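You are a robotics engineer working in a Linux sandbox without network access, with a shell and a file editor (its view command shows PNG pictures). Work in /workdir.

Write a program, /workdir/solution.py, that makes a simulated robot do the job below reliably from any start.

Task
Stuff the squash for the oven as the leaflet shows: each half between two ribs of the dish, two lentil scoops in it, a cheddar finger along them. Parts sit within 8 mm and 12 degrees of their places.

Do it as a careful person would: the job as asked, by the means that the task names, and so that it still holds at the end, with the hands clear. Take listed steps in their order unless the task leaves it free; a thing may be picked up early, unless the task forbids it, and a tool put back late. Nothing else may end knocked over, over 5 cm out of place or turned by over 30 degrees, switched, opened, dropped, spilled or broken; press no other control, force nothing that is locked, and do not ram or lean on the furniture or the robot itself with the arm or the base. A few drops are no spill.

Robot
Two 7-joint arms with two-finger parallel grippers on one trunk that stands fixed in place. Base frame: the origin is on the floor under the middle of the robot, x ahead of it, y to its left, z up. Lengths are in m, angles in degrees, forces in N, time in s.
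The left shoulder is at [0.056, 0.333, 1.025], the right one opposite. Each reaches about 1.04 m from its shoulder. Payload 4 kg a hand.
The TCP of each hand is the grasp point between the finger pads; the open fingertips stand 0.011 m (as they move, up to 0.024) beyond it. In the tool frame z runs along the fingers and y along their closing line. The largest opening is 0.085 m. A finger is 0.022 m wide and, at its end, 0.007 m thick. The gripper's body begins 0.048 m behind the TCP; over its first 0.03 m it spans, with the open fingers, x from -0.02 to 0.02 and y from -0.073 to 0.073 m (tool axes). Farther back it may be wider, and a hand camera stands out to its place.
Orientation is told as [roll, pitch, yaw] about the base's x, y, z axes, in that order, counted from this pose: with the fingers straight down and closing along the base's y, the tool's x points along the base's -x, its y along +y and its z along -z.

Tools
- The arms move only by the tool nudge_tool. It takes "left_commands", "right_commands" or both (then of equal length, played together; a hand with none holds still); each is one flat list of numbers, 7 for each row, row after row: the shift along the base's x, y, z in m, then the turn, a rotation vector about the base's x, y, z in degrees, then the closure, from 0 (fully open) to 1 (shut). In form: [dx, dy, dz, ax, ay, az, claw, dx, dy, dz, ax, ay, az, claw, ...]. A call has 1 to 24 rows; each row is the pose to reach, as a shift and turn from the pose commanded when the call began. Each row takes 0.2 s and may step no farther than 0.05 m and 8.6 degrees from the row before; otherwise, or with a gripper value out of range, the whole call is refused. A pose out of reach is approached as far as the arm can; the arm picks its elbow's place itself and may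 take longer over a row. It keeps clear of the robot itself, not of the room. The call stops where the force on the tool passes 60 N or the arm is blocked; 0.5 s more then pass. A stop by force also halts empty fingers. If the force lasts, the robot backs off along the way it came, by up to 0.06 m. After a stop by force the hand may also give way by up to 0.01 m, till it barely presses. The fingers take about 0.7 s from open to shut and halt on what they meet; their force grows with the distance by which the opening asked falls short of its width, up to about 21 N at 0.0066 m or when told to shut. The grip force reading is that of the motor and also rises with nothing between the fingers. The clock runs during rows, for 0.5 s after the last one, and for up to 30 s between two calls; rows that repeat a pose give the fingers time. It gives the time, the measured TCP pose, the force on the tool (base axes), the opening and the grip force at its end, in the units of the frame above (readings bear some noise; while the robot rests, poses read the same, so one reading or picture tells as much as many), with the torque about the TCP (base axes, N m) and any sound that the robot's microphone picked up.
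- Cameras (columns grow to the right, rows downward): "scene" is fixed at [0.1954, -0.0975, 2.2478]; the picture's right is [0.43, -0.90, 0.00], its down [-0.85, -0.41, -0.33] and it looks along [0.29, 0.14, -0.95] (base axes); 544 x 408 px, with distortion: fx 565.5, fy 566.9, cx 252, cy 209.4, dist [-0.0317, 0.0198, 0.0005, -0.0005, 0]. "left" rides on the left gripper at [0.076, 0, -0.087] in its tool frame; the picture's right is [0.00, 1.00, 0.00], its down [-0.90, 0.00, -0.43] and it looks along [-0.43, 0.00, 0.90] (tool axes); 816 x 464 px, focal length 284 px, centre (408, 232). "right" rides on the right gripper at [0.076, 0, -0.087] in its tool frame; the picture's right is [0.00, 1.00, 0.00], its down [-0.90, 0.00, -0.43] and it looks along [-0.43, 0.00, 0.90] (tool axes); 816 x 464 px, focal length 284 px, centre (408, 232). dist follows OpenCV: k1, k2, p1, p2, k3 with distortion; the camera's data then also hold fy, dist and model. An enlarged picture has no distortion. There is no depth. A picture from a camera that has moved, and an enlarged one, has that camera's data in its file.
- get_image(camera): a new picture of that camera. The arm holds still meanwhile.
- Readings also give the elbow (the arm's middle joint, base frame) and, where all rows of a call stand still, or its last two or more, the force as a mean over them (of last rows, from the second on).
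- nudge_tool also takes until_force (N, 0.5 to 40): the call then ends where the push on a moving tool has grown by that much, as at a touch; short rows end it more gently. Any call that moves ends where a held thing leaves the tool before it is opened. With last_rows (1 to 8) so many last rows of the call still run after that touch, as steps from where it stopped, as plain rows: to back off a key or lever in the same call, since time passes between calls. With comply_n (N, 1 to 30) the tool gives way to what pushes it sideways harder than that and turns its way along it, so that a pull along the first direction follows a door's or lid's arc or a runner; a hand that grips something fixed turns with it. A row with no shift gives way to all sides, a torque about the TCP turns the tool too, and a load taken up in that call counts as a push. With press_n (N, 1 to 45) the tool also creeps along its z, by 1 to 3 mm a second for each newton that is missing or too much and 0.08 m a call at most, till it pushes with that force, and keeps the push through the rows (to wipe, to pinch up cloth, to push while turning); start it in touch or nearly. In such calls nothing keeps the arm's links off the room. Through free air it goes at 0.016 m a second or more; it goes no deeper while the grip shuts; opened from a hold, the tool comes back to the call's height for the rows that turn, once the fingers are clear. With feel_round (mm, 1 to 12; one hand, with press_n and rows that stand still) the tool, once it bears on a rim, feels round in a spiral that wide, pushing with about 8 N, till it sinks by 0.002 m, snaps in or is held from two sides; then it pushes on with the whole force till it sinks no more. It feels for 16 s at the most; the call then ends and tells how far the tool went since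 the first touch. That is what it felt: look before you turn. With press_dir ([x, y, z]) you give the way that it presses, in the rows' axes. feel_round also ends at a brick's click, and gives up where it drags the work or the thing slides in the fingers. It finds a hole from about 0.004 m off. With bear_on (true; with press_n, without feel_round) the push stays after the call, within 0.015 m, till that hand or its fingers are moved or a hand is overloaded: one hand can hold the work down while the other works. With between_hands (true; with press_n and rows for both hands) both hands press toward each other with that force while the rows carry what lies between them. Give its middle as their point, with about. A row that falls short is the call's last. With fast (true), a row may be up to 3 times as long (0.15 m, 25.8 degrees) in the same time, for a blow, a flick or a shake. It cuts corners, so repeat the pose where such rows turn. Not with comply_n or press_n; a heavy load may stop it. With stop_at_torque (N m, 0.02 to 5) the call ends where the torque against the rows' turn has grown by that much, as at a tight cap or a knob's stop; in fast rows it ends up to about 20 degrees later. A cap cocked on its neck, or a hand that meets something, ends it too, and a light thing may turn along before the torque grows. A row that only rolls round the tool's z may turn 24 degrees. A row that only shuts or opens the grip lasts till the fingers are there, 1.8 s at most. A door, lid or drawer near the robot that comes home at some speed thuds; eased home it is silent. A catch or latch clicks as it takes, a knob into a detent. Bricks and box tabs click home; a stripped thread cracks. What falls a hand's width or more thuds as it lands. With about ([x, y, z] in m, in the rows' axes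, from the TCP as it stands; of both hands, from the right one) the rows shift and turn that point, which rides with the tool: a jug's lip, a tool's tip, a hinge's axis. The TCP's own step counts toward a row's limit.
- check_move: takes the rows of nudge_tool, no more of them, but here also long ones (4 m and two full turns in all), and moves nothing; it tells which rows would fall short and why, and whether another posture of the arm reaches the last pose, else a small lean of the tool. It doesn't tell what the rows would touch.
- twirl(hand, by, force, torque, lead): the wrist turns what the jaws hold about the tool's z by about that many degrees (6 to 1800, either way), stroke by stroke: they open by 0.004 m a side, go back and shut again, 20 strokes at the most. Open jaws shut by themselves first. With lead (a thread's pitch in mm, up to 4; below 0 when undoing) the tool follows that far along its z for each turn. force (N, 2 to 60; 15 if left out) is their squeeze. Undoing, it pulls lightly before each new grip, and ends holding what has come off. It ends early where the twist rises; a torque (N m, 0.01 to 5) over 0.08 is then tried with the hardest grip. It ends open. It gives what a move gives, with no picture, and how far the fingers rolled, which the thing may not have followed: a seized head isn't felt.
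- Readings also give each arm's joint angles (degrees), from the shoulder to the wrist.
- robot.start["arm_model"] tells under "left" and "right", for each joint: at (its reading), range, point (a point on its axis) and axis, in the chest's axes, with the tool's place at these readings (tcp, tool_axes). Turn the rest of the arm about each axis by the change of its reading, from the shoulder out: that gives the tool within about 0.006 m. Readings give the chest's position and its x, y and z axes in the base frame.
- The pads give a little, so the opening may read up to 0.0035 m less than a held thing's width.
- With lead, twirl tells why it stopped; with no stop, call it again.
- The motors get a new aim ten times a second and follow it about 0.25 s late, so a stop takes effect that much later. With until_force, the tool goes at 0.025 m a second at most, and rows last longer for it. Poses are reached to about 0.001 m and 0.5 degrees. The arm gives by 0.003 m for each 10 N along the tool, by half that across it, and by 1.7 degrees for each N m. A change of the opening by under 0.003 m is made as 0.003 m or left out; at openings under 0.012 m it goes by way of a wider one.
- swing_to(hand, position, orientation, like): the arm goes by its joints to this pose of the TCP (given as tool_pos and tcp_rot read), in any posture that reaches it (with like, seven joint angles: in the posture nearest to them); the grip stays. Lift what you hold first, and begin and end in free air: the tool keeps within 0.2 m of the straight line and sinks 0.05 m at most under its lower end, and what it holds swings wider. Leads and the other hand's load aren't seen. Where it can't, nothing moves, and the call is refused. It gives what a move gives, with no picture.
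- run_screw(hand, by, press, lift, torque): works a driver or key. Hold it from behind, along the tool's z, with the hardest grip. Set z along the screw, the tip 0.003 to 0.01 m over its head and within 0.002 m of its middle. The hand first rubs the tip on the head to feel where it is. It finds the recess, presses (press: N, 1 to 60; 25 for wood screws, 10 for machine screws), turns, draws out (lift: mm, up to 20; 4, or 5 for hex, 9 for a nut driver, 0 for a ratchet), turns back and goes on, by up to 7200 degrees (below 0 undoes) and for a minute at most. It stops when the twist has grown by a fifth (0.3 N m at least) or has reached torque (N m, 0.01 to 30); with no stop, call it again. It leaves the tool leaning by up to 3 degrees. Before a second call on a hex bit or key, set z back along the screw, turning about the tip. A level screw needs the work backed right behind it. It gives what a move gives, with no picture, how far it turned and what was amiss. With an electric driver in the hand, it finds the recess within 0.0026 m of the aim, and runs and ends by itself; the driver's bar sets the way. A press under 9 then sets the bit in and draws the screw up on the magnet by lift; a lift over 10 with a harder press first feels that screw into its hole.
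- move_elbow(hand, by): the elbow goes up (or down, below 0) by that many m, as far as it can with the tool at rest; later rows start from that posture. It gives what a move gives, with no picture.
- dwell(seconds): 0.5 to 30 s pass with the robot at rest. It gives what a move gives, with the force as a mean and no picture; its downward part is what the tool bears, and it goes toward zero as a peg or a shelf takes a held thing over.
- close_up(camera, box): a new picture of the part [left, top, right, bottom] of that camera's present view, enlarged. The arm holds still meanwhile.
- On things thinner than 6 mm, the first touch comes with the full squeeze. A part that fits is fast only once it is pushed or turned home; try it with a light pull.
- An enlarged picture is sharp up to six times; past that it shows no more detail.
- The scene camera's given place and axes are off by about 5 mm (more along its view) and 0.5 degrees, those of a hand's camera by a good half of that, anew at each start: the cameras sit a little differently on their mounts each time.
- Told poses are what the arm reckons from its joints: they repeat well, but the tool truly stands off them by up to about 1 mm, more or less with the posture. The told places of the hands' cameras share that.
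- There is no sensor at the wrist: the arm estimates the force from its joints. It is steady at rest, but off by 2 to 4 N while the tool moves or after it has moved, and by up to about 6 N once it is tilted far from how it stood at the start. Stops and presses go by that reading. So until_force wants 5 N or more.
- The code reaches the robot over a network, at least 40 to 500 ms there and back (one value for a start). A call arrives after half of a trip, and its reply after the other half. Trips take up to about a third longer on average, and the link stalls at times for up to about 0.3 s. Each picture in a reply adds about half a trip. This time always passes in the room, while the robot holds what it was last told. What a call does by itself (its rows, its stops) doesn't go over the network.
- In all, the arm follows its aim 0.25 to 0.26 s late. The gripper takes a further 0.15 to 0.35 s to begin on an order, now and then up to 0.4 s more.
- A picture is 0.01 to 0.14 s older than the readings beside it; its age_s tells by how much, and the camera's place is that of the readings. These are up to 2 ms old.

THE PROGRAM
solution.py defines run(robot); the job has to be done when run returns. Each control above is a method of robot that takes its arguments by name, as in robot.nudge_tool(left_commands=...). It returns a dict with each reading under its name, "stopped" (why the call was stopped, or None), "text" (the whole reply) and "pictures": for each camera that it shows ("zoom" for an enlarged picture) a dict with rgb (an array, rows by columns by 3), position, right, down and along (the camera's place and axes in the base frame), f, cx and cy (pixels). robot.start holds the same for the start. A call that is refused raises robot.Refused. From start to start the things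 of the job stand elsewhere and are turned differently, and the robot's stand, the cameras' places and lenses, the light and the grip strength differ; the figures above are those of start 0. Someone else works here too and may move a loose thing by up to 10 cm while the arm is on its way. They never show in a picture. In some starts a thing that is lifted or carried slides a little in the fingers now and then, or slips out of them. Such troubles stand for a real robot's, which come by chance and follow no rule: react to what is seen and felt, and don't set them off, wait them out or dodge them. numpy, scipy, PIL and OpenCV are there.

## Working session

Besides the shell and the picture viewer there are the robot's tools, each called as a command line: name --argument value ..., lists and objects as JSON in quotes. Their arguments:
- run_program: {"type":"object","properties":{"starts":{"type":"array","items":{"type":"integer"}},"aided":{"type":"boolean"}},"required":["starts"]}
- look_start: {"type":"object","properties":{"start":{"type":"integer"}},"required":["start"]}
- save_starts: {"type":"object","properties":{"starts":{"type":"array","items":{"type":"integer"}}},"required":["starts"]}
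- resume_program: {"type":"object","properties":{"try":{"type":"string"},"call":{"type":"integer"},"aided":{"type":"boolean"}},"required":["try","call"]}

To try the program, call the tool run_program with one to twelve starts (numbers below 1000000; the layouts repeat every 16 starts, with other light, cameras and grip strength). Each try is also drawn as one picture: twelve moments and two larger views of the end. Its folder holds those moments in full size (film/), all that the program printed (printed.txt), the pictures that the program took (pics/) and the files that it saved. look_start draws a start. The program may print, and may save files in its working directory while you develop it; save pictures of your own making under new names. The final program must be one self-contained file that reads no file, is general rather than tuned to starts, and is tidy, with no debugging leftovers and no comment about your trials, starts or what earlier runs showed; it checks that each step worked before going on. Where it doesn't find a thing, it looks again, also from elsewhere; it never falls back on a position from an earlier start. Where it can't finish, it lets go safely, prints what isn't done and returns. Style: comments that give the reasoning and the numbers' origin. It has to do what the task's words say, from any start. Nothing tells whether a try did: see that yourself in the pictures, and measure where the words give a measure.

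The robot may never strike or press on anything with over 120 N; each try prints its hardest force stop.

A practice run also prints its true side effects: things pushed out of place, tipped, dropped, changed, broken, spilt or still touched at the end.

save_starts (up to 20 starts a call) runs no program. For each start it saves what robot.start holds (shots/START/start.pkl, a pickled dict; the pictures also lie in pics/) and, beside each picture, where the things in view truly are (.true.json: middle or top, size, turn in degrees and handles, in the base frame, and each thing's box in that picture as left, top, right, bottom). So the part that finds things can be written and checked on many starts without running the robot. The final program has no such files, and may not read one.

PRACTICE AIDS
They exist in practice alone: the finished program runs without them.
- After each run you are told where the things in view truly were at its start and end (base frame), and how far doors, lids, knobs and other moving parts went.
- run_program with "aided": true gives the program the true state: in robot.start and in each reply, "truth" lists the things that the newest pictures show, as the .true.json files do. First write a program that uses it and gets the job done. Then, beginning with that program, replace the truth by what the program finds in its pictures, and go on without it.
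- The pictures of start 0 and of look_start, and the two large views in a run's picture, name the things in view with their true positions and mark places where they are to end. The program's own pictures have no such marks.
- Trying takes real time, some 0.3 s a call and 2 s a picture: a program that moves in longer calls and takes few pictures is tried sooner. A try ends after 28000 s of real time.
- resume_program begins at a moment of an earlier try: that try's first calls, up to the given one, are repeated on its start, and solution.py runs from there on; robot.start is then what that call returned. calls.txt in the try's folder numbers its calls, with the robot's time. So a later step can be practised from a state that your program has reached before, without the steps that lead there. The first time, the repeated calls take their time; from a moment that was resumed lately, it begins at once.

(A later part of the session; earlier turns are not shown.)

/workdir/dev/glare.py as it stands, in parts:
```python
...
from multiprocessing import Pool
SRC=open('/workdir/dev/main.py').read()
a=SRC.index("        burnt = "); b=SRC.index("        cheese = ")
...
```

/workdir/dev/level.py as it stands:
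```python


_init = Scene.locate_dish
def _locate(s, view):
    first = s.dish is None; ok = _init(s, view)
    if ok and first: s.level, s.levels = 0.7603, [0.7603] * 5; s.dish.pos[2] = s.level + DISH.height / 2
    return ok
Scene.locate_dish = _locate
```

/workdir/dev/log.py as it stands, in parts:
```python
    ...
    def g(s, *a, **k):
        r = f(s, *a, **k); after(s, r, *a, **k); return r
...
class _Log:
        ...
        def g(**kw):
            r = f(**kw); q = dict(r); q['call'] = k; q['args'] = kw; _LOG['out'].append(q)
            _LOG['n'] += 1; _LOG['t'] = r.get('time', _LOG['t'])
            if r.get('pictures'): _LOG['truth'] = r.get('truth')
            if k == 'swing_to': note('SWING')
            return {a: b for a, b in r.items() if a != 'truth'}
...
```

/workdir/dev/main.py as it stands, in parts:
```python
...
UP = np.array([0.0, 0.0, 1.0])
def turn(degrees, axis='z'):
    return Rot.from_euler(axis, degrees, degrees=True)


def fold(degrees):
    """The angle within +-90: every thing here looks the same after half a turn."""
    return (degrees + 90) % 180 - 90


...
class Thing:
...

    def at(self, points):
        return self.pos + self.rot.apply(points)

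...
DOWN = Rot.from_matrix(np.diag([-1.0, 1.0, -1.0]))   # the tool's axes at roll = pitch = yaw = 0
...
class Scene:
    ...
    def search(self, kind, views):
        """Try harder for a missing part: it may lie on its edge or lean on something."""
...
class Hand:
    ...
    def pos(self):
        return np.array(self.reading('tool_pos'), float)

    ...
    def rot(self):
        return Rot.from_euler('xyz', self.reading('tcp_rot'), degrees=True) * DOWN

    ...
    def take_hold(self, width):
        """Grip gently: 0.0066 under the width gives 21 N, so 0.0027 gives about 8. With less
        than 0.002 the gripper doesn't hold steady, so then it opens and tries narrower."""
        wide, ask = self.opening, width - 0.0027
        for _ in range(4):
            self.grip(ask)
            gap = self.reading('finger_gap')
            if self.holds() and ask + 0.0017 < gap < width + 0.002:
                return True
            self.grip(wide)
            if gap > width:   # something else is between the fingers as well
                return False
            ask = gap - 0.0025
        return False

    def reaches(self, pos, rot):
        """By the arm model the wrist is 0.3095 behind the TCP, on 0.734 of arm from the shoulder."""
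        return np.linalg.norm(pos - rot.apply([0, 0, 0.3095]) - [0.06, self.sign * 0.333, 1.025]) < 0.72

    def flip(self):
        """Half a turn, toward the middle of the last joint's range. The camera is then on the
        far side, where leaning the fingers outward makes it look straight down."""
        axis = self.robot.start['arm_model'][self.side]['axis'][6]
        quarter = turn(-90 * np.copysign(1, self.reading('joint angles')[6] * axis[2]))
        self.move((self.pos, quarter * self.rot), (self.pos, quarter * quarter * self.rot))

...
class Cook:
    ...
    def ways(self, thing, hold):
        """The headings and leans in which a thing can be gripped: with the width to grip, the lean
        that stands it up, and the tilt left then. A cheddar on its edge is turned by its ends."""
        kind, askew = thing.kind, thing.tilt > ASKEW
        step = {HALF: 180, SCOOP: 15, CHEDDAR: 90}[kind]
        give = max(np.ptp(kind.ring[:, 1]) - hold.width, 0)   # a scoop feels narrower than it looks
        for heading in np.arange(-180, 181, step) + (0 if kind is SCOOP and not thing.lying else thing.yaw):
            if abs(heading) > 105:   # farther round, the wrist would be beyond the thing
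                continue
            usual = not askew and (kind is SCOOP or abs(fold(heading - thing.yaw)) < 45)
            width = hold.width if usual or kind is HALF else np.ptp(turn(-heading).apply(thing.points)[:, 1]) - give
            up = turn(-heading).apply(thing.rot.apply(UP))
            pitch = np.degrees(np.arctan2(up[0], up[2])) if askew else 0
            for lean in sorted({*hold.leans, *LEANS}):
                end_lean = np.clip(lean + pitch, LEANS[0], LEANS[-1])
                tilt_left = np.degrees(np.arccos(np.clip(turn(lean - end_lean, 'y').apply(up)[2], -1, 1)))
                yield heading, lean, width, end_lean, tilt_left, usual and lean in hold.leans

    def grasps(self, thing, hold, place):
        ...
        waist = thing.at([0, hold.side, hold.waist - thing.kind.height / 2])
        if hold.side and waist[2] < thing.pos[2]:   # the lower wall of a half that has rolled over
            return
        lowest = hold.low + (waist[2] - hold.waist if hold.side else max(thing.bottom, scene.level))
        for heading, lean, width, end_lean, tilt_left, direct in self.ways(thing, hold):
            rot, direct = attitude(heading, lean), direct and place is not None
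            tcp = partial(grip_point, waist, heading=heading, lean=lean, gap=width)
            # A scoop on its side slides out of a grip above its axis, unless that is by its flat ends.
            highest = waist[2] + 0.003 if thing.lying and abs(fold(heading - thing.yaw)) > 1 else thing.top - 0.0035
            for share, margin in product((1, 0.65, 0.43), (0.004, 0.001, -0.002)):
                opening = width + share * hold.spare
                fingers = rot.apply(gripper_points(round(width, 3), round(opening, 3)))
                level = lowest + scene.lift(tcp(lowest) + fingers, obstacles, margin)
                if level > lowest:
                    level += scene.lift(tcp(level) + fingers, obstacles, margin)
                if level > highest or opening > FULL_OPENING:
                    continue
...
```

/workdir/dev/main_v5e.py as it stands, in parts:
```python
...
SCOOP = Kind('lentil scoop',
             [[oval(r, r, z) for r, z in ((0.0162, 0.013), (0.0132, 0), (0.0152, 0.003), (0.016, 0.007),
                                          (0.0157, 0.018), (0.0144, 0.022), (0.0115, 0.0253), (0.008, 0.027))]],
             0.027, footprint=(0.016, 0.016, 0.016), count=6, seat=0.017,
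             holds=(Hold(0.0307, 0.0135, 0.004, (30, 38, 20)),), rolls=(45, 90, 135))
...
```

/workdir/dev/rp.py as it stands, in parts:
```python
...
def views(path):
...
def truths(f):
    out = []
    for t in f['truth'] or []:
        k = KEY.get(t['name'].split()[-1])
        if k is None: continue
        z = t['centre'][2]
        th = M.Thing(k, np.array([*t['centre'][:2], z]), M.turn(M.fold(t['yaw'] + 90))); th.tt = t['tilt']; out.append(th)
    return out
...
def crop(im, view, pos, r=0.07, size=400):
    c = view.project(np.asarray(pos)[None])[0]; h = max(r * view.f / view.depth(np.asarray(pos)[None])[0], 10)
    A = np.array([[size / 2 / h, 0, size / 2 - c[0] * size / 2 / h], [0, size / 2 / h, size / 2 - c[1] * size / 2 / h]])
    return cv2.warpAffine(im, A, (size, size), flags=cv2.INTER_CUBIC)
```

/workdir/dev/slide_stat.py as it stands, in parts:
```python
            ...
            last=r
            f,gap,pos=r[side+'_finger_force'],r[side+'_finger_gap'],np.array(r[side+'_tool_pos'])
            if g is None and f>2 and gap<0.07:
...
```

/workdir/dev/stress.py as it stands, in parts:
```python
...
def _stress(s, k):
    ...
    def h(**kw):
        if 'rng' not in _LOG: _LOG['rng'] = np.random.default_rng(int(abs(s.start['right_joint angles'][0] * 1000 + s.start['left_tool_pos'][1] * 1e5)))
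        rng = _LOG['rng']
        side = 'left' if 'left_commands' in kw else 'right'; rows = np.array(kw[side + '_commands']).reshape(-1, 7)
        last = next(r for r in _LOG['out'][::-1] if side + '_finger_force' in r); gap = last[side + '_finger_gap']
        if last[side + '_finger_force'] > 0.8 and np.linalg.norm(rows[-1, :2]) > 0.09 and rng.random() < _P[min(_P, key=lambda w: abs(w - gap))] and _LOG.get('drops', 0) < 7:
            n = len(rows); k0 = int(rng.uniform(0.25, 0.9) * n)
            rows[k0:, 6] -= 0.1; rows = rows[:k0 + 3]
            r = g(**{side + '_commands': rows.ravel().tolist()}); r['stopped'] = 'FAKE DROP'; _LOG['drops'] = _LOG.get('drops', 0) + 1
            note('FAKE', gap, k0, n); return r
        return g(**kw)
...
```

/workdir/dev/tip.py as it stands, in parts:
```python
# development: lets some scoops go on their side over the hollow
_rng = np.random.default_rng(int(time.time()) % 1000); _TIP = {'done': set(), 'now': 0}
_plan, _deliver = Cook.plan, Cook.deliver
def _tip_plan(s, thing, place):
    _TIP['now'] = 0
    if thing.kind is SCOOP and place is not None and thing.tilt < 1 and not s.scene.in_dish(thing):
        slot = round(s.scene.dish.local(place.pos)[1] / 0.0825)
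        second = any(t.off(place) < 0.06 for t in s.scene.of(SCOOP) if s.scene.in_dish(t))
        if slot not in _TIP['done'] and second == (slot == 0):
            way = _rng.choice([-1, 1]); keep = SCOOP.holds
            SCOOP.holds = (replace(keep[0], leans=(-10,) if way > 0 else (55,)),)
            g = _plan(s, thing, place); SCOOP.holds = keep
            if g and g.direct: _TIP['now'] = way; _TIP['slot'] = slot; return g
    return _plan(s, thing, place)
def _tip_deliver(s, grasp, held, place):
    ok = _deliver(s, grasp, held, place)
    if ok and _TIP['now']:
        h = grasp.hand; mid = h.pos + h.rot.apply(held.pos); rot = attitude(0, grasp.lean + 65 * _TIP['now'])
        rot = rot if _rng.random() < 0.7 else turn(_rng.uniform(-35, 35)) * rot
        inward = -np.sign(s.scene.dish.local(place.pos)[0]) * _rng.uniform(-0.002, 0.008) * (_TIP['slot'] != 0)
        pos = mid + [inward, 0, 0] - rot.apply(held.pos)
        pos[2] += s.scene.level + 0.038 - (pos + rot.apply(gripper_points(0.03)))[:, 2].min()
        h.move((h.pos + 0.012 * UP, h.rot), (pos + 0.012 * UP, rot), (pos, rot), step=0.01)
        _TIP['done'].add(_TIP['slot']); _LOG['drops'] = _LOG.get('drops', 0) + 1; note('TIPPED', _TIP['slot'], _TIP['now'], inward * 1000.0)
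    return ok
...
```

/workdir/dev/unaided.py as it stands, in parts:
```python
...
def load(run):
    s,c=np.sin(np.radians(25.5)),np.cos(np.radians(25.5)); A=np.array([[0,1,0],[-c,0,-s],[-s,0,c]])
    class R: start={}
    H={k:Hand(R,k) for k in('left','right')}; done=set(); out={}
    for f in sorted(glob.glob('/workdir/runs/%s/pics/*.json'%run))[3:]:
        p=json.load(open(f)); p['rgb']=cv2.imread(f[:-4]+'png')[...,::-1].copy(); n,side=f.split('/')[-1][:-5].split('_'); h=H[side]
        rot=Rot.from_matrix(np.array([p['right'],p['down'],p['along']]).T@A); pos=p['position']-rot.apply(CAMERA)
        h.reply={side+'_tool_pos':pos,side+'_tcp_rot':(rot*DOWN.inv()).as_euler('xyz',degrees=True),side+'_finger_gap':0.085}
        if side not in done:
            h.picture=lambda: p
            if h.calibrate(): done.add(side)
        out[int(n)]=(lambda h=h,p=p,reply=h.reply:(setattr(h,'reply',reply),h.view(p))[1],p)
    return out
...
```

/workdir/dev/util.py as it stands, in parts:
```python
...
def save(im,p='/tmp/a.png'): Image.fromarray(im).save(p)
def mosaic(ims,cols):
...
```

```bash
cd /workdir && python3 - <<'E'
import pickle,numpy as np,glob,sys
sys.path.insert(0,'dev')
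from main import *
o=pickle.load(open('runs/054_start10606/out.pkl','rb'))
m=o[0]['arm_model']['right']
for k in ('at','range','point','axis'): print(k,np.round(m[k],3).tolist())
print(m['tcp'])
print(o[318]['text'][:420])
# all moves that fell short without a stop
seen=0
for p in sorted(glob.glob('runs/0[2-5]*/log.txt')):
    for l in open(p):
        w=l.split()
        if len(w)>4 and w[2]=='stopped' and w[4]=='None' and int(w[0])>12:
            n=int(w[0]); side=w[3]
            if seen!=p: O=pickle.load(open(p.replace('log.txt','out.pkl'),'rb')); seen=p
            r=O[n]
            if side+'_tool_pos' not in r: continue
            err=np.array(eval(l[l.index('['):l.index(']')+1])); pos=np.array(r[side+'_tool_pos']); rot=Rot.from_euler('xyz',r[side+'_tcp_rot'],degrees=True)*DOWN
            if np.linalg.norm(err)<6 and max(abs(np.array(r[side+'_joint angles'])[[3]]))<140: continue
            sg=1 if side=='left' else -1; d=np.linalg.norm(pos-rot.apply([0,0,0.3095])-[0.06,sg*0.333,1.025])
            print(p.split('/')[1],n,side[0],'err',err.round().tolist(),'d %.2f'%d,'lean %.0f'%np.degrees(np.arccos(-rot.apply(UP)[2])),(pos*1000).round().tolist(),np.round(r[side+'_joint angles']).astype(int).tolist())
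E
```

```text
at [-7.14, 18.1, -44.52, 81.53, 12.62, 85.48, 143.05]
range [[-175.0, 175.0], [-126.0, 126.0], [-175.0, 175.0], [2.0, 145.0], [-175.0, 175.0], [-117.0, 117.0], [-175.0, 175.0]]
point [[0.06, -0.33, -0.128], [0.059, -0.335, 0.0], [0.123, -0.35, 0.2], [0.185, -0.353, 0.401], [0.347, -0.223, 0.386], [0.431, -0.159, 0.378], [0.431, -0.159, 0.21]]
axis [[0.0, 0.0, 1.0], [0.124, 0.992, 0.0], [-0.308, 0.039, -0.95], [-0.573, 0.79, 0.218], [-0.797, -0.599, 0.079], [-0.601, 0.799, 0.0], [0.0, 0.0, 1.0]]
[0.4311, -0.1592, 0.0683]
time: 621.0
left_tool_pos: [0.5003, 0.5499, 1.0505]
left_tcp_rot: [0.1, 10.1, 179.8]
left_wrist_force: [-0.1, 0.3, 1.1]
left_wrist_torque: [-0.05, -0.03, -0.03]
left_finger_gap: 0.0853
left_finger_force: 0.2
left_joint angles: [-22.3, 19.0, 10.9, 83.6, -9.7, 69.4, 35.3]
left_elbow: [0.186, 0.3879, 1.422]
right_tool_pos: [0.5197, -0.311, 0.8394]
right_tcp_rot: [0.0, 47.0, 179.9]
right_wrist_force: [-0.7, 0.5, -0.2]
ri
020_start42 189 r err [46.0, 263.0, 0.0] d 0.74 lean 10 [648.0, 5.0, 839.0] [28, 80, -5, 2, 1, 107, -20]
020_start42 234 r err [1.0, 24.0, -0.0] d 0.74 lean 18 [694.0, 154.0, 861.0] [42, 79, 10, 2, 2, 85, -41]
020_start42 302 r err [0.0, 24.0, 0.0] d 0.74 lean 18 [695.0, 155.0, 861.0] [42, 79, 11, 2, 0, 86, -41]
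020_start44 217 r err [-19.0, 90.0, 1.0] d 0.74 lean 0 [662.0, 76.0, 836.0] [34, 79, 5, 4, -6, 97, -1]
020_start44 255 r err [9.0, 2.0, -1.0] d 0.74 lean 18 [608.0, 237.0, 861.0] [52, 79, 20, 2, -6, 88, -50]
020_start44 257 r err [87.0, 18.0, 0.0] d 0.74 lean 19 [611.0, 237.0, 860.0] [52, 79, 20, 2, -6, 87, -50]
020_start44 282 r err [9.0, 3.0, 0.0] d 0.74 lean 18 [609.0, 237.0, 860.0] [52, 78, 25, 2, -11, 87, -50]
020_start44 284 r err [88.0, 19.0, 0.0] d 0.74 lean 18 [611.0, 236.0, 860.0] [51, 79, 25, 1, -11, 88, -50]
020_start44 318 r err [9.0, 2.0, 1.0] d 0.74 lean 18 [609.0, 237.0, 859.0] [52, 79, 30, 2, -16, 88, -50]
020_start44 320 r err [88.0, 18.0, 1.0] d 0.74 lean 18 [612.0, 237.0, 859.0] [52, 79, 30, 1, -16, 88, -50]
020_start44 353 r err [10.0, 3.0, 1.0] d 0.74 lean 18 [608.0, 236.0, 860.0] [52, 79, 35, 2, -20, 88, -50]
020_start44 355 r err [88.0, 19.0, 0.0] d 0.74 lean 18 [610.0, 236.0, 860.0] [52, 79, 35, 2, -21, 88, -50]
020_start44 433 r err [10.0, 3.0, 0.0] d 0.74 lean 18 [608.0, 237.0, 860.0] [52, 79, 47, 2, -32, 88, -50]
020_start44 435 r err [88.0, 19.0, 0.0] d 0.74 lean 19 [612.0, 236.0, 860.0] [52, 79, 47, 1, -32, 88, -50]
020_start44 437 r err [2.0, 2.0, 64.0] d 0.74 lean 19 [610.0, 234.0, 886.0] [52, 77, 52, 2, -37, 90, -49]
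020_start44 467 r err [9.0, 3.0, -0.0] d 0.74 lean 18 [609.0, 237.0, 860.0] [51, 79, 5, 2, 10, 87, -50]
020_start44 469 r err [87.0, 19.0, -0.0] d 0.74 lean 18 [612.0, 236.0, 860.0] [51, 79, 4, 1, 9, 87, -50]
020_start44 471 r err [2.0, 1.0, 64.0] d 0.74 lean 19 [610.0, 235.0, 886.0] [51, 77, 10, 2, 4, 88, -49]
020_start44 505 r err [10.0, 3.0, -0.0] d 0.74 lean 18 [608.0, 236.0, 860.0] [51, 79, 5, 1, 9, 88, -50]
020_start44 507 r err [88.0, 19.0, -0.0] d 0.74 lean 18 [611.0, 236.0, 860.0] [51, 79, 5, 1, 9, 88, -50]
020_start44 509 r err [2.0, 2.0, 64.0] d 0.74 lean 19 [609.0, 235.0, 886.0] [52, 77, 11, 2, 3, 89, -50]
020_start44 526 l err [24.0, -140.0, 0.0] d 0.74 lean 10 [618.0, -100.0, 846.0] [34, 79, 27, 2, -36, 103, -65]
020_start44 540 r err [10.0, 3.0, -0.0] d 0.74 lean 18 [608.0, 236.0, 860.0] [51, 79, 4, 2, 10, 87, -50]
020_start44 542 r err [88.0, 19.0, 0.0] d 0.74 lean 18 [611.0, 236.0, 860.0] [51, 79, 4, 1, 10, 88, -50]
020_start44 576 r err [-1.0, 35.0, 4.0] d 0.74 lean 17 [620.0, 205.0, 916.0] [49, 74, 7, 2, 5, 92, -46]
020_start44 619 r err [9.0, 3.0, 0.0] d 0.74 lean 18 [609.0, 237.0, 860.0] [51, 79, 8, 2, 6, 87, -51]
020_start44 621 r err [88.0, 19.0, 1.0] d 0.74 lean 19 [612.0, 236.0, 859.0] [51, 79, 8, 1, 6, 88, -50]
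020_start44 623 r err [86.0, 39.0, 1.0] d 0.74 lean 19 [613.0, 236.0, 859.0] [51, 79, 8, 1, 6, 87, -50]
020_start44 625 r err [81.0, 114.0, 0.0] d 0.74 lean 19 [614.0, 238.0, 860.0] [51, 79, 8, 1, 6, 87, -50]
020_start44 627 r err [11.0, 33.0, 1.0] d 0.74 lean 19 [614.0, 239.0, 859.0] [51, 79, 8, 1, 6, 87, -50]
020_start44 629 r err [64.0, -34.0, 2.0] d 0.74 lean 19 [630.0, 227.0, 859.0] [50, 79, 10, 2, 4, 86, -48]
020_start44 631 r err [2.0, 1.0, 64.0] d 0.74 lean 19 [628.0, 225.0, 886.0] [50, 77, 18, 2, -4, 87, -48]
020_start44 659 r err [9.0, 3.0, 1.0] d 0.74 lean 18 [608.0, 236.0, 860.0] [51, 79, 5, 2, 9, 87, -50]
020_start44 661 r err [87.0, 20.0, 1.0] d 0.74 lean 18 [611.0, 236.0, 859.0] [51, 79, 5, 1, 9, 88, -50]
020_start44 694 r err [-1.0, 35.0, 5.0] d 0.74 lean 17 [620.0, 205.0, 915.0] [48, 75, 10, 1, 3, 93, -46]
020_start44 720 r err [-2.0, 35.0, 4.0] d 0.74 lean 17 [618.0, 204.0, 916.0] [49, 74, 17, 2, -5, 92, -46]
020_start44 746 r err [-2.0, 35.0, 5.0] d 0.74 lean 17 [619.0, 204.0, 915.0] [49, 74, 24, 2, -11, 93, -46]
020_start44 772 r err [-2.0, 32.0, 4.0] d 0.74 lean 17 [618.0, 206.0, 915.0] [49, 74, 33, 2, -21, 93, -47]
020_start44 798 r err [-1.0, 34.0, 5.0] d 0.74 lean 16 [618.0, 204.0, 914.0] [49, 74, 35, 3, -23, 93, -46]
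020_start44 824 r err [-2.0, 32.0, 4.0] d 0.74 lean 17 [618.0, 206.0, 915.0] [50, 74, 40, 2, -27, 93, -46]
020_start44 850 r err [-2.0, 35.0, 4.0] d 0.74 lean 16 [618.0, 203.0, 915.0] [50, 74, 48, 2, -36, 93, -46]
020_start44 876 r err [-2.0, 34.0, 4.0] d 0.74 lean 17 [618.0, 204.0, 915.0] [50, 74, 54, 2, -41, 93, -46]
020_start44 902 r err [-2.0, 35.0, 4.0] d 0.74 lean 17 [618.0, 204.0, 915.0] [50, 74, 51, 2, -39, 93, -46]
020_start44 947 r err [9.0, 3.0, -1.0] d 0.74 lean 18 [609.0, 236.0, 860.0] [52, 78, 52, 2, -38, 88, -50]
020_start44 949 r err [88.0, 18.0, 0.0] d 0.74 lean 18 [611.0, 237.0, 859.0] [52, 79, 52, 2, -38, 88, -50]
020_start44 962 r err [-1.0, 35.0, 5.0] d 0.74 lean 17 [619.0, 204.0, 914.0] [50, 74, 47, 2, -34, 93, -46]
022_start41 246 r err [1.0, 10.0, -0.0] d 0.74 lean 19 [602.0, 244.0, 860.0] [53, 78, 41, 2, -26, 88, -51]
022_start42 182 r err [36.0, 274.0, 0.0] d 0.74 lean 10 [658.0, -6.0, 837.0] [26, 80, 11, 2, -15, 107, -27]
023_start54 66 l err [1.0, 0.0, 21.0] d 0.74 lean 10 [714.0, 304.0, 920.0] [2, 75, -89, 1, 88, 115, -4]
023_start54 68 l err [-8.0, -76.0, 0.0] d 0.74 lean 9 [714.0, 305.0, 939.0] [3, 74, -100, 2, 99, 115, -4]
023_start58 312 r err [0.0, 15.0, 0.0] d 0.74 lean 18 [694.0, 156.0, 860.0] [43, 78, 32, 3, -20, 85, -41]
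023_start59 416 l err [0.0, -1.0, 28.0] d 0.74 lean 19 [547.0, -264.0, 922.0] [57, 74, 32, 2, -16, 94, -54]
034_start78 737 l err [-1.0, 1.0, 49.0] d 0.24 lean 55 [532.0, 250.0, 812.0] [-27, 103, -86, 145, -24, -117, 80]
034_start79 274 l err [1.0, -2.0, 28.0] d 0.74 lean 18 [619.0, -209.0, 922.0] [50, 74, 48, 2, -34, 93, -47]
038_start85 233 l err [18.0, -20.0, 0.0] d 0.74 lean 18 [598.0, -243.0, 860.0] [53, 79, 17, 2, -3, 88, -51]
039_start86 233 l err [2.0, -1.0, 37.0] d 0.74 lean 18 [664.0, -170.0, 913.0] [45, 74, 45, 2, -32, 91, -42]
039_start86 326 l err [2.0, -1.0, 64.0] d 0.74 lean 19 [629.0, -216.0, 886.0] [50, 77, 24, 2, -10, 89, -47]
039_start86 474 l err [2.0, -1.0, 36.0] d 0.74 lean 18 [664.0, -171.0, 914.0] [45, 75, 23, 2, -10, 90, -42]
039_start87 215 r err [-0.0, 0.0, -0.0] d 0.24 lean 47 [520.0, -362.0, 847.0] [-41, 46, -47, 145, -24, -53, 41]
039_start87 216 r err [-0.0, 0.0, -55.0] d 0.23 lean 48 [520.0, -362.0, 843.0] [-53, 71, -77, 145, -41, -75, 73]
043_start90 135 r err [2.0, 53.0, 0.0] d 0.74 lean 18 [647.0, 204.0, 860.0] [47, 79, -7, 2, 20, 86, -47]
043_start90 165 r err [3.0, 54.0, 1.0] d 0.74 lean 18 [649.0, 203.0, 859.0] [47, 79, -2, 2, 14, 86, -46]
043_start91 403 l err [0.0, -1.0, 18.0] d 0.74 lean 18 [595.0, -226.0, 932.0] [53, 73, 62, 2, -48, 94, -48]
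044_start91 574 l err [0.0, -1.0, 18.0] d 0.74 lean 18 [555.0, -257.0, 932.0] [57, 73, 56, 2, -41, 95, -52]
044_start94 520 l err [-1.0, 1.0, -0.0] d 0.25 lean 49 [528.0, 247.0, 838.0] [46, 43, 37, 145, -175, 49, 147]
044_start94 521 l err [-3.0, 2.0, -53.0] d 0.25 lean 49 [530.0, 247.0, 833.0] [46, 45, 37, 145, -175, 50, 147]
054_start10000 190 r err [6.0, 1.0, -11.0] d 0.74 lean 3 [714.0, 19.0, 834.0] [29, 79, 39, 2, -38, 96, -28]
054_start10606 317 r err [-0.0, -0.0, 1.0] d 0.24 lean 46 [518.0, -311.0, 849.0] [-16, 36, -27, 145, -21, -48, 21]
054_start10606 318 r err [-2.0, -0.0, -49.0] d 0.24 lean 47 [520.0, -311.0, 839.0] [-42, 81, -86, 145, -46, -92, 74]
```

```bash
cd /workdir && python3 - <<'E'
s=open('dev/main.py').read()
a='''        """By the arm model the wrist is 0.3095 behind the TCP, on 0.734 of arm from the shoulder."""
        return np.linalg.norm(pos - rot.apply([0, 0, 0.3095]) - [0.06, self.sign * 0.333, 1.025]) < 0.72
'''
b='''        """By the arm model the wrist is 0.3095 behind the TCP, and from 0.24 (with the elbow folded
        to its limit) to 0.734 (stretched) from the shoulder. Some room is left at both ends."""
        return 0.27 < np.linalg.norm(pos - rot.apply([0, 0, 0.3095]) - [0.06, self.sign * 0.333, 1.025]) < 0.72
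'''
assert s.count(a)==1; open('dev/main.py','w').write(s.replace(a,b))
E
awk 'length>120' dev/main.py; cp dev/main.py dev/main_v6a.py; cat dev/main.py dev/level.py dev/log.py > solution.py
```

```text
(no output)
```

resume_program --try "054_start10606" --call 288 --aided true

```text
start 10606: the program ran to its end; ended at 1005 s after 234 calls; force stops 0; side effects: sq scoop01 broken; picture: runs/055_start10606/film.png
truly, at the start (base frame, m): hollow squash half middle [0.612, 0.405, 0.775], turned -90.0 degrees; lentil stuffing scoop middle [0.647, -0.145, 0.773], turned -90.0 degrees; lentil stuffing scoop middle [0.572, -0.145, 0.773], turned -90.0 degrees; cheddar finger middle [0.502, 0.375, 0.765], turned 0.0 degrees; hollow squash half middle [0.612, 0.322, 0.775], turned -90.0 degrees; lentil stuffing scoop middle [0.643, -0.208, 0.773], turned 106.0 degrees; lentil stuffing scoop middle [0.572, -0.215, 0.773], turned -90.0 degrees; cheddar finger middle [0.502, 0.26, 0.765], turned 0.0 degrees; hollow squash half middle [0.612, 0.239, 0.775], turned -90.0 degrees; lentil stuffing scoop middle [0.647, -0.285, 0.773], turned -90.0 degrees; lentil stuffing scoop middle [0.572, -0.285, 0.773], turned -90.0 degrees; cheddar finger middle [0.502, -0.215, 0.765], turned 0.0 degrees; cream side plate middle [0.615, 0.567, 0.76], turned 1.0 degrees; ribbed oven dish middle [0.594, 0.05, 0.773], turned -90.0 degrees; walnut carving board middle [0.572, 0.05, 0.755], turned -90.0 degrees; dinner fork middle [0.805, 0.217, 0.772], turned 19.0 degrees
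truly, at the end (base frame, m): hollow squash half middle [0.593, 0.132, 0.78], turned -90.0 degrees; lentil stuffing scoop middle [0.612, 0.134, 0.79], turned -90.0 degrees; lentil stuffing scoop middle [0.575, 0.132, 0.788], turned -139.0 degrees; cheddar finger middle [0.592, 0.132, 0.808], turned 90.0 degrees; hollow squash half middle [0.593, 0.051, 0.78], turned -90.0 degrees; lentil stuffing scoop middle [0.612, 0.049, 0.79], turned 106.0 degrees; lentil stuffing scoop middle [0.575, 0.05, 0.79], turned -90.0 degrees; cheddar finger middle [0.594, 0.051, 0.809], turned 89.0 degrees; hollow squash half middle [0.595, -0.032, 0.78], turned -90.0 degrees; lentil stuffing scoop middle [0.576, -0.033, 0.79], turned -89.0 degrees; lentil stuffing scoop middle [0.614, -0.033, 0.79], turned -97.0 degrees; cheddar finger middle [0.596, -0.033, 0.809], turned -89.0 degrees; cream side plate middle [0.615, 0.567, 0.76], turned 1.0 degrees
All three halves are stuffed.
calls 234 troubles 3 drops 0 max tilt 8
```

```bash
cd /workdir && python3 - <<'E'
import pickle,numpy as np
def show(run,a,b,side):
    o=pickle.load(open('runs/%s/out.pkl'%run,'rb')); print(run)
    for n in range(a,b):
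        r=o[n]
        if r['call']!='nudge_tool':
            if r.get('truth'): print(n,[(t['centre'],t['tilt'],t.get('size')) for t in r['truth'] if 'scoop' in t['name'] and np.linalg.norm(np.array(t['centre'])[:2]-pos[:2])<0.03])
            continue
        c=r['args'].get(side+'_commands'); pos=np.array(r[side+'_tool_pos'])
        if c: print(n,'ask %.1f gap %.1f F %.1f'%(85*(1-c[-1]),1000*r[side+'_finger_gap'],r[side+'_finger_force']),'z %.1f'%(pos[2]*1000),r[side+'_wrist_force'],str(r['stopped'])[:50],[l for l in r['text'].split('\n') if 'sound' in l or 'heard' in l])
show('054_start10606',275,290,'right'); show('054_start10707',200,211,'right')
E
grep -l "broken" runs/*/printed.txt 2>/dev/null | head
```

```text
054_start10606
275 ask 43.8 gap 44.5 F 0.1 z 821.5 [-1.5, 1.2, 1.9] None []
276 ask 27.1 gap 27.3 F 0.0 z 821.6 [-1.6, 1.2, 1.7] None []
277 ask 43.8 gap 44.5 F 0.1 z 821.6 [-1.5, 1.2, 1.9] None []
278 ask 24.8 gap 24.4 F 0.0 z 821.6 [-1.5, 0.7, 1.8] stopped in row 3 (right hand): the held thing left []
279 ask 43.8 gap 43.7 F 0.0 z 821.6 [-1.5, 0.8, 1.7] None []
280 ask 21.9 gap 21.6 F 0.2 z 821.6 [-1.5, 0.7, 1.9] stopped in row 3 (right hand): the held thing left []
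281 ask 43.8 gap 43.9 F 0.1 z 821.6 [-1.4, 0.7, 1.6] None []
282 ask 19.1 gap 21.3 F 6.8 z 821.7 [-1.3, 0.7, 2.1] None []
283 ask 19.1 gap 21.3 F 6.8 z 861.8 [-0.9, 1.3, 0.7] None []
284 ask 19.1 gap 21.3 F 6.6 z 861.7 [-1.7, 1.6, 1.4] None []
285 ask 19.1 gap 21.3 F 6.5 z 808.3 [-2.4, 0.7, 2.8] None []
286 ask 38.8 gap 38.7 F 0.1 z 808.5 [-2.3, 0.7, 3.0] None []
287 ask 38.8 gap 38.7 F 0.0 z 860.6 [-0.9, 1.0, 1.7] None []
288 ask 85.0 gap 84.8 F 0.0 z 920.0 [-1.0, 0.4, 2.0] None []
289 []
054_start10707Traceback (most recent call last):
  File "<stdin>", line 11, in <module>
  File "<stdin>", line 7, in show
UnboundLocalError: cannot access local variable 'pos' where it is not associated with a value
```

```bash
cd /workdir && cp dev/main_v5e.py solution.py; python3 - <<'E'
import pickle,numpy as np,sys
sys.path.insert(0,'dev')
from rp import *
def show(run,a,b,side):
    o=pickle.load(open('runs/%s/out.pkl'%run,'rb')); print(run)
    for n in range(a,b):
        r=o[n]
        if r['call']!='nudge_tool': continue
        c=r['args'].get(side+'_commands'); pos=np.array(r[side+'_tool_pos'])
        if c: print(n,'ask %.1f gap %.1f F %.1f'%(85*(1-c[-1]),1000*r[side+'_finger_gap'],r[side+'_finger_force']),'z %.1f'%(pos[2]*1000),r[side+'_wrist_force'],str(r['stopped'])[:50])
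show('054_start10707',201,210,'right')
V=views('runs/054_start10606/out.pkl'); ims=[]
for f in V:
    if f['n'] in (266,274): ims.append(crop(f['pic']['rgb'],f['mk'](),[0.618,-0.033,0.792],0.04,300))
    if 290<f['n']<313 and len(ims)<5:
        t=[t for t in truths(f) if t.kind is SCOOP and abs(t.pos[1]+0.143)<0.01 and abs(t.pos[0]-0.602)<0.01]
        if t and f['n']>302: ims.append(crop(f['pic']['rgb'],f['mk'](),t[0].pos,0.04,300)); print(f['n'],t[0].pos,t[0].tt)
save(mosaic(ims,5))
o=pickle.load(open('runs/054_start10606/out.pkl','rb'))
print([t for t in o[304]['truth'] if 'scoop' in t['name'] or 'piece' in t['name']][:2])
E
grep -n "def save" -A3 dev/util.py
```

```text
054_start10707
201 ask 44.7 gap 45.2 F 0.1 z 822.1 [-0.5, -0.2, -2.9] None
202 ask 28.0 gap 28.5 F 0.0 z 822.1 [-0.4, -0.2, -2.8] None
203 ask 44.7 gap 45.2 F 0.1 z 822.2 [-0.4, -0.3, -2.8] None
204 ask 26.0 gap 26.7 F 1.5 z 822.9 [-2.6, -1.0, 0.1] stopped in row 3 (right hand): the held thing left
205 ask 44.7 gap 44.5 F 0.1 z 822.9 [-2.5, -0.8, -0.7] None
206 ask 24.2 gap 24.5 F 1.8 z 823.6 [-0.6, 1.4, 3.4] None
207 ask 44.7 gap 45.2 F 0.1 z 822.5 [0.9, 0.7, -0.6] None
208 ask 22.0 gap 24.0 F 5.0 z 824.0 [0.5, 0.2, 1.6] None
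209 ask 22.0 gap 21.3 F 0.0 z 849.2 [0.8, -0.2, -0.1] stopped in row 3 (right hand): the held thing left
304 [ 0.602 -0.142  0.775] 87
306 [ 0.602 -0.142  0.775] 87
308 [ 0.602 -0.142  0.775] 87
[{'name': 'lentil stuffing scoop', 'centre': [0.612, 0.134, 0.79], 'size': [0.032, 0.032, 0.027], 'yaw': -90.0, 'tilt': 0, 'foot_top_z': [0.777, 0.804]}, {'name': 'lentil stuffing scoop', 'centre': [0.602, -0.142, 0.775], 'size': [0.032, 0.032, 0.027], 'yaw': -2.0, 'tilt': 87, 'foot_top_z': [0.752, 0.799]}]
32:def save(im,p='/tmp/a.png'): Image.fromarray(im).save(p)
33-def mosaic(ims,cols):
34-    h=max(i.shape[0] for i in ims); w=max(i.shape[1] for i in ims)
35-    rows=(len(ims)+cols-1)//cols
```

View /tmp/a.png

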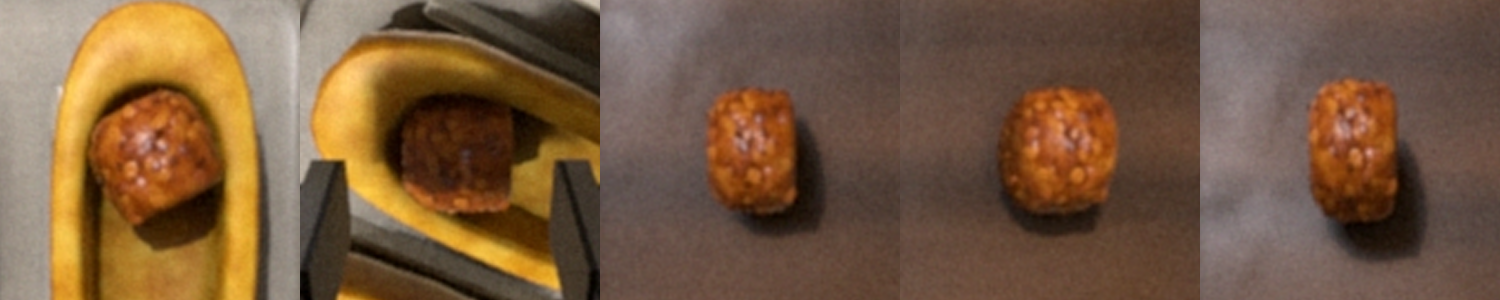

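```bash
cd /workdir && cat > dev/narrow.py <<'E'
"""series of grips in place: asked>gap/force, L where the thing 'left the tool'; and what became of the hold"""
import pickle,glob,sys,numpy as np,collections,re
C=collections.Counter(); rows=[]
for p in sorted(glob.glob('/workdir/runs/*/out.pkl')):
    run=p.split('/')[-2]
    if int(run[:3])<int(sys.argv[1]): continue
    try: o=pickle.load(open(p,'rb')); L=open(p.replace('out.pkl','log.txt')).read().split('\n')
    except Exception: continue
    plan=insp=None
    for i,l in enumerate(L):
        w=l.split()
        if len(w)<4: continue
        if w[2]=='plan': plan=l
        if w[2]=='inspect': insp=l
        if w[2] in('grip','NOGRIP') and plan and insp:
            n=int(w[0]); side='left' if '[left' in plan else 'right'; s=[]; m=n
            while o[m]['call']=='nudge_tool' and len(o[m]['args'].get(side+'_commands',[]))==21 and max(map(abs,o[m]['args'][side+'_commands'][:3]))<1e-9 and 'until_force' not in o[m]['args']: m-=1
            for k in range(m+1,n+1,2):
                r=o[k]; s.append('%.1f>%.1f/%.0f%s'%(85*(1-r['args'][side+'_commands'][-1]),1000*r[side+'_finger_gap'],r[side+'_finger_force'],'L' if r['stopped'] else ''))
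            kind=insp.split('<')[1][:5] if '<' in insp else '?'
            lost=any('left the tool' in x for x in L[i+1:i+4] if x and int(x.split()[0])<=n+2 and int(x.split()[0])>n)
            C[kind,len(s),w[2],'lost' if lost else '']+=1
            if kind=='scoop' and (len(s)>2 or any('L' in x for x in s)): rows.append('%s %d %s %s %s | %s %s'%(run[:3]+run[9:],n,re.search(r'y\S+ t\d+',insp).group(),re.search(r'h\S+ l\S+ w\S+',plan).group(),insp.split()[6][:3],' '.join(s),w[2]+(' lost' if lost else '')))
for k in sorted(C): print(k,C[k])
print('\n'.join(rows[-int(sys.argv[2]):]))
E
python3 dev/narrow.py 34 45 | cut -c1-150
```

```text
('finge', 1, 'grip', '') 146
('finge', 1, 'grip', 'lost') 10
('finge', 4, 'NOGRIP', '') 4
('half ', 1, 'NOGRIP', '') 1
('half ', 1, 'grip', '') 140
('half ', 1, 'grip', 'lost') 6
('scoop', 1, 'NOGRIP', '') 5
('scoop', 1, 'grip', '') 273
('scoop', 1, 'grip', 'lost') 3
('scoop', 2, 'NOGRIP', '') 2
('scoop', 2, 'grip', '') 47
('scoop', 2, 'grip', 'lost') 2
('scoop', 3, 'grip', '') 27
('scoop', 3, 'grip', 'lost') 10
('scoop', 4, 'NOGRIP', '') 24
('scoop', 4, 'grip', '') 5
('scoop', 4, 'grip', 'lost') 5
04390 656 y79.9 t86 h-15 l-10>-10 w32.7 790 | 30.0>30.5/0 28.0>28.3/0 25.8>26.3/0 23.8>24.4/2 NOGRIP
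04391 347 y-18.3 t83 h-105 l38>38 w32.5 779 | 29.8>30.4/0 27.9>28.4/0 25.9>26.4/1 23.9>24.4/1 NOGRIP
04391 380 y-22.0 t82 h75 l38>38 w32.6 780 | 29.9>30.0/0 27.5>28.1/0 25.6>26.0/0 23.5>33.2/0L NOGRIP
04391 415 y-18.0 t83 h75 l38>38 w32.4 779 | 29.7>30.0/0 27.5>27.2/0 24.7>25.2/0 22.7>24.0/4 NOGRIP
04391 447 y-15.7 t84 h-105 l38>38 w32.4 779 | 29.7>29.1/0 26.6>26.4/0 23.9>24.8/1 22.3>24.4/5 grip lost
04391 481 y-18.3 t82 h75 l38>38 w32.4 780 | 29.7>30.0/0 27.5>28.1/0 25.6>26.0/0 23.5>24.8/3 NOGRIP
04391 556 y45.0 t137 h90 l55>-10 w32.5 799 | 29.8>32.4/0L 29.9>30.4/0 27.9>29.1/4 26.6>28.4/5 grip
04391 593 y89.0 t85 h0 l-10>55 w32.5 774 | 29.8>30.4/0 27.9>34.8/2L NOGRIP
04391 673 y-82.6 t85 h15 l0>55 w33.2 774 | 30.5>30.4/0 27.9>30.8/0L 28.3>28.4/0 25.9>27.6/3 NOGRIP
04391 708 y-88.8 t84 h0 l-10>55 w32.6 773 | 29.9>30.4/0 27.9>28.4/0 25.9>27.6/2 25.1>27.2/5 grip
04391 744 y3.1 t0 h0 l30>30 w30.7 773 | 28.0>27.6/0 25.1>26.4/5 23.9>26.0/6 grip
04491 186 y9.2 t89 h90 l38>38 w31.4 780 | 28.7>28.4/0 25.9>26.4/0 23.9>25.2/3L 22.7>24.8/5 grip lost
04491 223 y3.6 t89 h90 l38>38 w30.8 779 | 28.1>28.1/0 25.6>26.0/0 23.5>25.2/1L 22.7>24.0/2 NOGRIP
04491 256 y2.6 t88 h-90 l38>38 w30.7 779 | 28.0>28.4/0 25.9>26.4/0 23.9>24.8/1 22.3>24.0/3 NOGRIP
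04491 289 y1.7 t86 h90 l38>38 w30.8 780 | 28.1>28.1/0 25.6>26.0/0 23.5>27.6/0L 25.1>25.2/0 NOGRIP
04491 321 y-89.0 t82 h-90 l38>38 w28.1 780 | 25.4>25.2/0 22.7>23.6/2 21.1>22.8/4 20.3>22.4/6 grip lost
04491 355 y-0.2 t86 h-90 l38>38 w30.6 780 | 27.9>28.4/0 25.9>26.4/0 23.9>24.4/0 21.9>23.6/3 NOGRIP
04493 248 y68.7 t87 h0 l0>0 w32.6 792 | 29.9>30.5/0 28.0>29.5/0L 27.0>28.3/4 25.8>27.6/5 grip
04493 471 y-0.2 t0 h45 l30>30 w30.7 774 | 28.0>28.3/2L 25.8>27.6/5 grip
04493 505 y-54.4 t80 h0 l0>0 w33.5 791 | 30.8>31.2/0 28.7>29.5/1 27.0>28.8/7 grip
05110505 129 y86.6 t85 h0 l0>0 w30.9 791 | 28.2>29.2/2 26.7>28.3/5 25.8>28.1/6 grip lost
05110505 162 y86.2 t85 h0 l0>0 w30.8 792 | 28.1>29.2/3 26.7>28.3/4 25.8>28.1/5 grip lost
05110505 196 y-89.6 t16 h0 l0>0 w31.5 791 | 28.8>29.2/0 26.7>26.5/0 24.0>24.4/0 21.9>22.3/0 NOGRIP
05110505 229 y87.5 t86 h0 l0>0 w30.7 791 | 28.0>28.1/0 25.6>26.0/0 23.5>23.9/0 21.4>22.1/2L NOGRIP
05110505 259 y-88.1 t86 h0 l0>0 w30.7 792 | 28.0>29.2/2 26.7>28.3/5 25.8>28.1/5 grip lost
05110505 352 y-87.2 t85 h0 l0>0 w30.8 791 | 28.1>29.2/2 26.7>28.3/5 25.8>28.1/6 grip lost
05110505 385 y-86.0 t85 h0 l0>0 w30.8 791 | 28.1>29.2/1 26.7>28.3/5 25.8>28.3/6 grip lost
05110505 418 y-86.1 t85 h0 l0>0 w30.9 792 | 28.2>28.3/1 25.8>27.1/3 24.6>26.9/6 grip lost
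05110505 451 y-85.8 t85 h0 l0>0 w30.8 791 | 28.1>28.3/0 25.8>27.1/5 24.6>27.1/6 grip lost
05110505 484 y-87.9 t85 h0 l0>0 w30.7 791 | 28.0>28.1/1 25.6>27.1/5 24.6>27.1/7 grip lost
05110505 517 y-88.2 t85 h0 l0>0 w30.7 791 | 28.0>28.3/1 25.8>26.9/1L 24.4>26.5/5 grip lost
05110505 550 y-87.5 t85 h0 l0>0 w30.7 790 | 28.0>28.3/0 25.8>26.9/3 24.4>26.5/5 grip lost
05110505 623 y79.2 t84 h-105 l20>20 w28.4 790 | 25.7>26.0/0 23.5>23.7/1 21.2>22.3/2 19.8>20.5/1 NOGRIP
05110505 726 y1.7 t12 h30 l0>0 w31.7 791 | 29.0>29.2/0 26.7>26.5/0 24.0>24.4/0 21.9>22.3/0 NOGRIP
05110505 756 y84.1 t85 h30 l0>0 w33.6 791 | 30.9>30.8/0 28.3>28.8/2 26.3>28.8/6 grip
05110505 814 y87.9 t84 h-105 l30>30 w29.4 790 | 26.7>27.1/0 24.6>24.8/2 22.3>23.2/1 20.7>22.1/2 NOGRIP
05110505 849 y-9.5 t12 h-30 l0>0 w30.9 791 | 28.2>28.1/0 25.6>26.0/0 23.5>22.8/0 20.3>20.5/1 NOGRIP
05110505 882 y85.9 t84 h0 l0>0 w30.8 791 | 28.1>28.3/0 25.8>26.5/0 24.0>24.4/0 21.9>22.3/0 NOGRIP
05110505 936 y87.6 t84 h30 l0>0 w33.4 791 | 30.7>31.3/0 28.8>29.2/0 26.7>26.5/0 24.0>24.4/0 NOGRIP
05310505 43 y-88.6 t85 h91 l0>0 w26.9 792 | 24.2>23.9/0 21.4>21.6/2 19.1>17.9/2L 15.4>15.6/0 NOGRIP
05410606 282 y-62.5 t75 h-63 l0>0 w29.8 792 | 27.1>27.3/0 24.8>24.4/0L 21.9>21.6/0L 19.1>21.3/7 grip
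05410606 419 y-85.4 t78 h-85 l20>20 w29.1 792 | 26.4>26.5/0 24.0>23.9/1 21.4>21.6/3 19.1>19.5/0 NOGRIP
05410606 449 y79.7 t0 h0 l0>0 w30.7 791 | 28.0>28.9/2 26.4>28.1/4 25.6>28.3/7 grip
05410707 176 y-84.2 t82 h-84 l20>20 w27.9 792 | 25.2>25.5/0 23.0>22.7/0 20.2>18.7/1 16.2>16.8/0 NOGRIP
05410707 208 y-3.9 t0 h0 l0>0 w30.7 791 | 28.0>28.5/0 26.0>26.7/2L 24.2>24.5/2 22.0>24.0/5 grip lost
```

```bash
cd /workdir && python3 - <<'E'
s=open('dev/main.py').read()
def rep(a,b):
    global s
    assert s.count(a)==1,(s.count(a),a); s=s.replace(a,b)
rep('''            if gap > width:   # something else is between the fingers as well
                return False
''','''            # Wider, something else is between the fingers too. Much narrower, they are on a
            # shoulder that would slide out, or are denting the thing.
            if not width - 0.0045 < gap <= width:
                return False
''')
rep('''    def at(self, points):
''','''    def by_ends(self, heading):
        """Whether fingers with this heading close on the flat ends of a scoop on its side."""
        return self.lying and abs(fold(heading - self.yaw)) < 1

    def at(self, points):
''')
rep('''            up = turn(-heading).apply(thing.rot.apply(UP))
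''','''            if thing.by_ends(heading):
                width = kind.height - 0.001   # less the give of the pads
            up = turn(-heading).apply(thing.rot.apply(UP))
''')
rep("if thing.lying and abs(fold(heading - thing.yaw)) > 1 else thing.top - 0.0035","if thing.lying and not thing.by_ends(heading) else thing.top - 0.0035")
open('dev/main.py','w').write(s)
t=open('dev/tip.py').read()
# tip by picking steeply only where the half can still be seen, with a fresh draw per run
t=t.replace("np.random.default_rng(int(time.time()) % 1000)","np.random.default_rng()")
t=t.replace("if g and g.direct: _TIP['now'] = way; _TIP['slot'] = slot; return g","if g and g.direct: _TIP['now'] = way; _TIP['slot'] = slot; _TIP['done'].add(slot); return g")
t=t.replace("second == (slot == 0)","not second").replace(" * (_TIP['slot'] != 0)","")
t=t.replace("leans=(-10,) if way > 0 else (55,)","leans=(-10,) if way > 0 else (38,)").replace("grasp.lean + 65 * _TIP['now']","50 if _TIP['now'] > 0 else -10")
open('dev/tip.py','w').write(t)
E
awk 'length>120' dev/main.py; cp dev/main.py dev/main_v6b.py; cat dev/main.py dev/log.py dev/tip.py > solution.py && python3 -c "import solution"
```

```text
(no output)
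```

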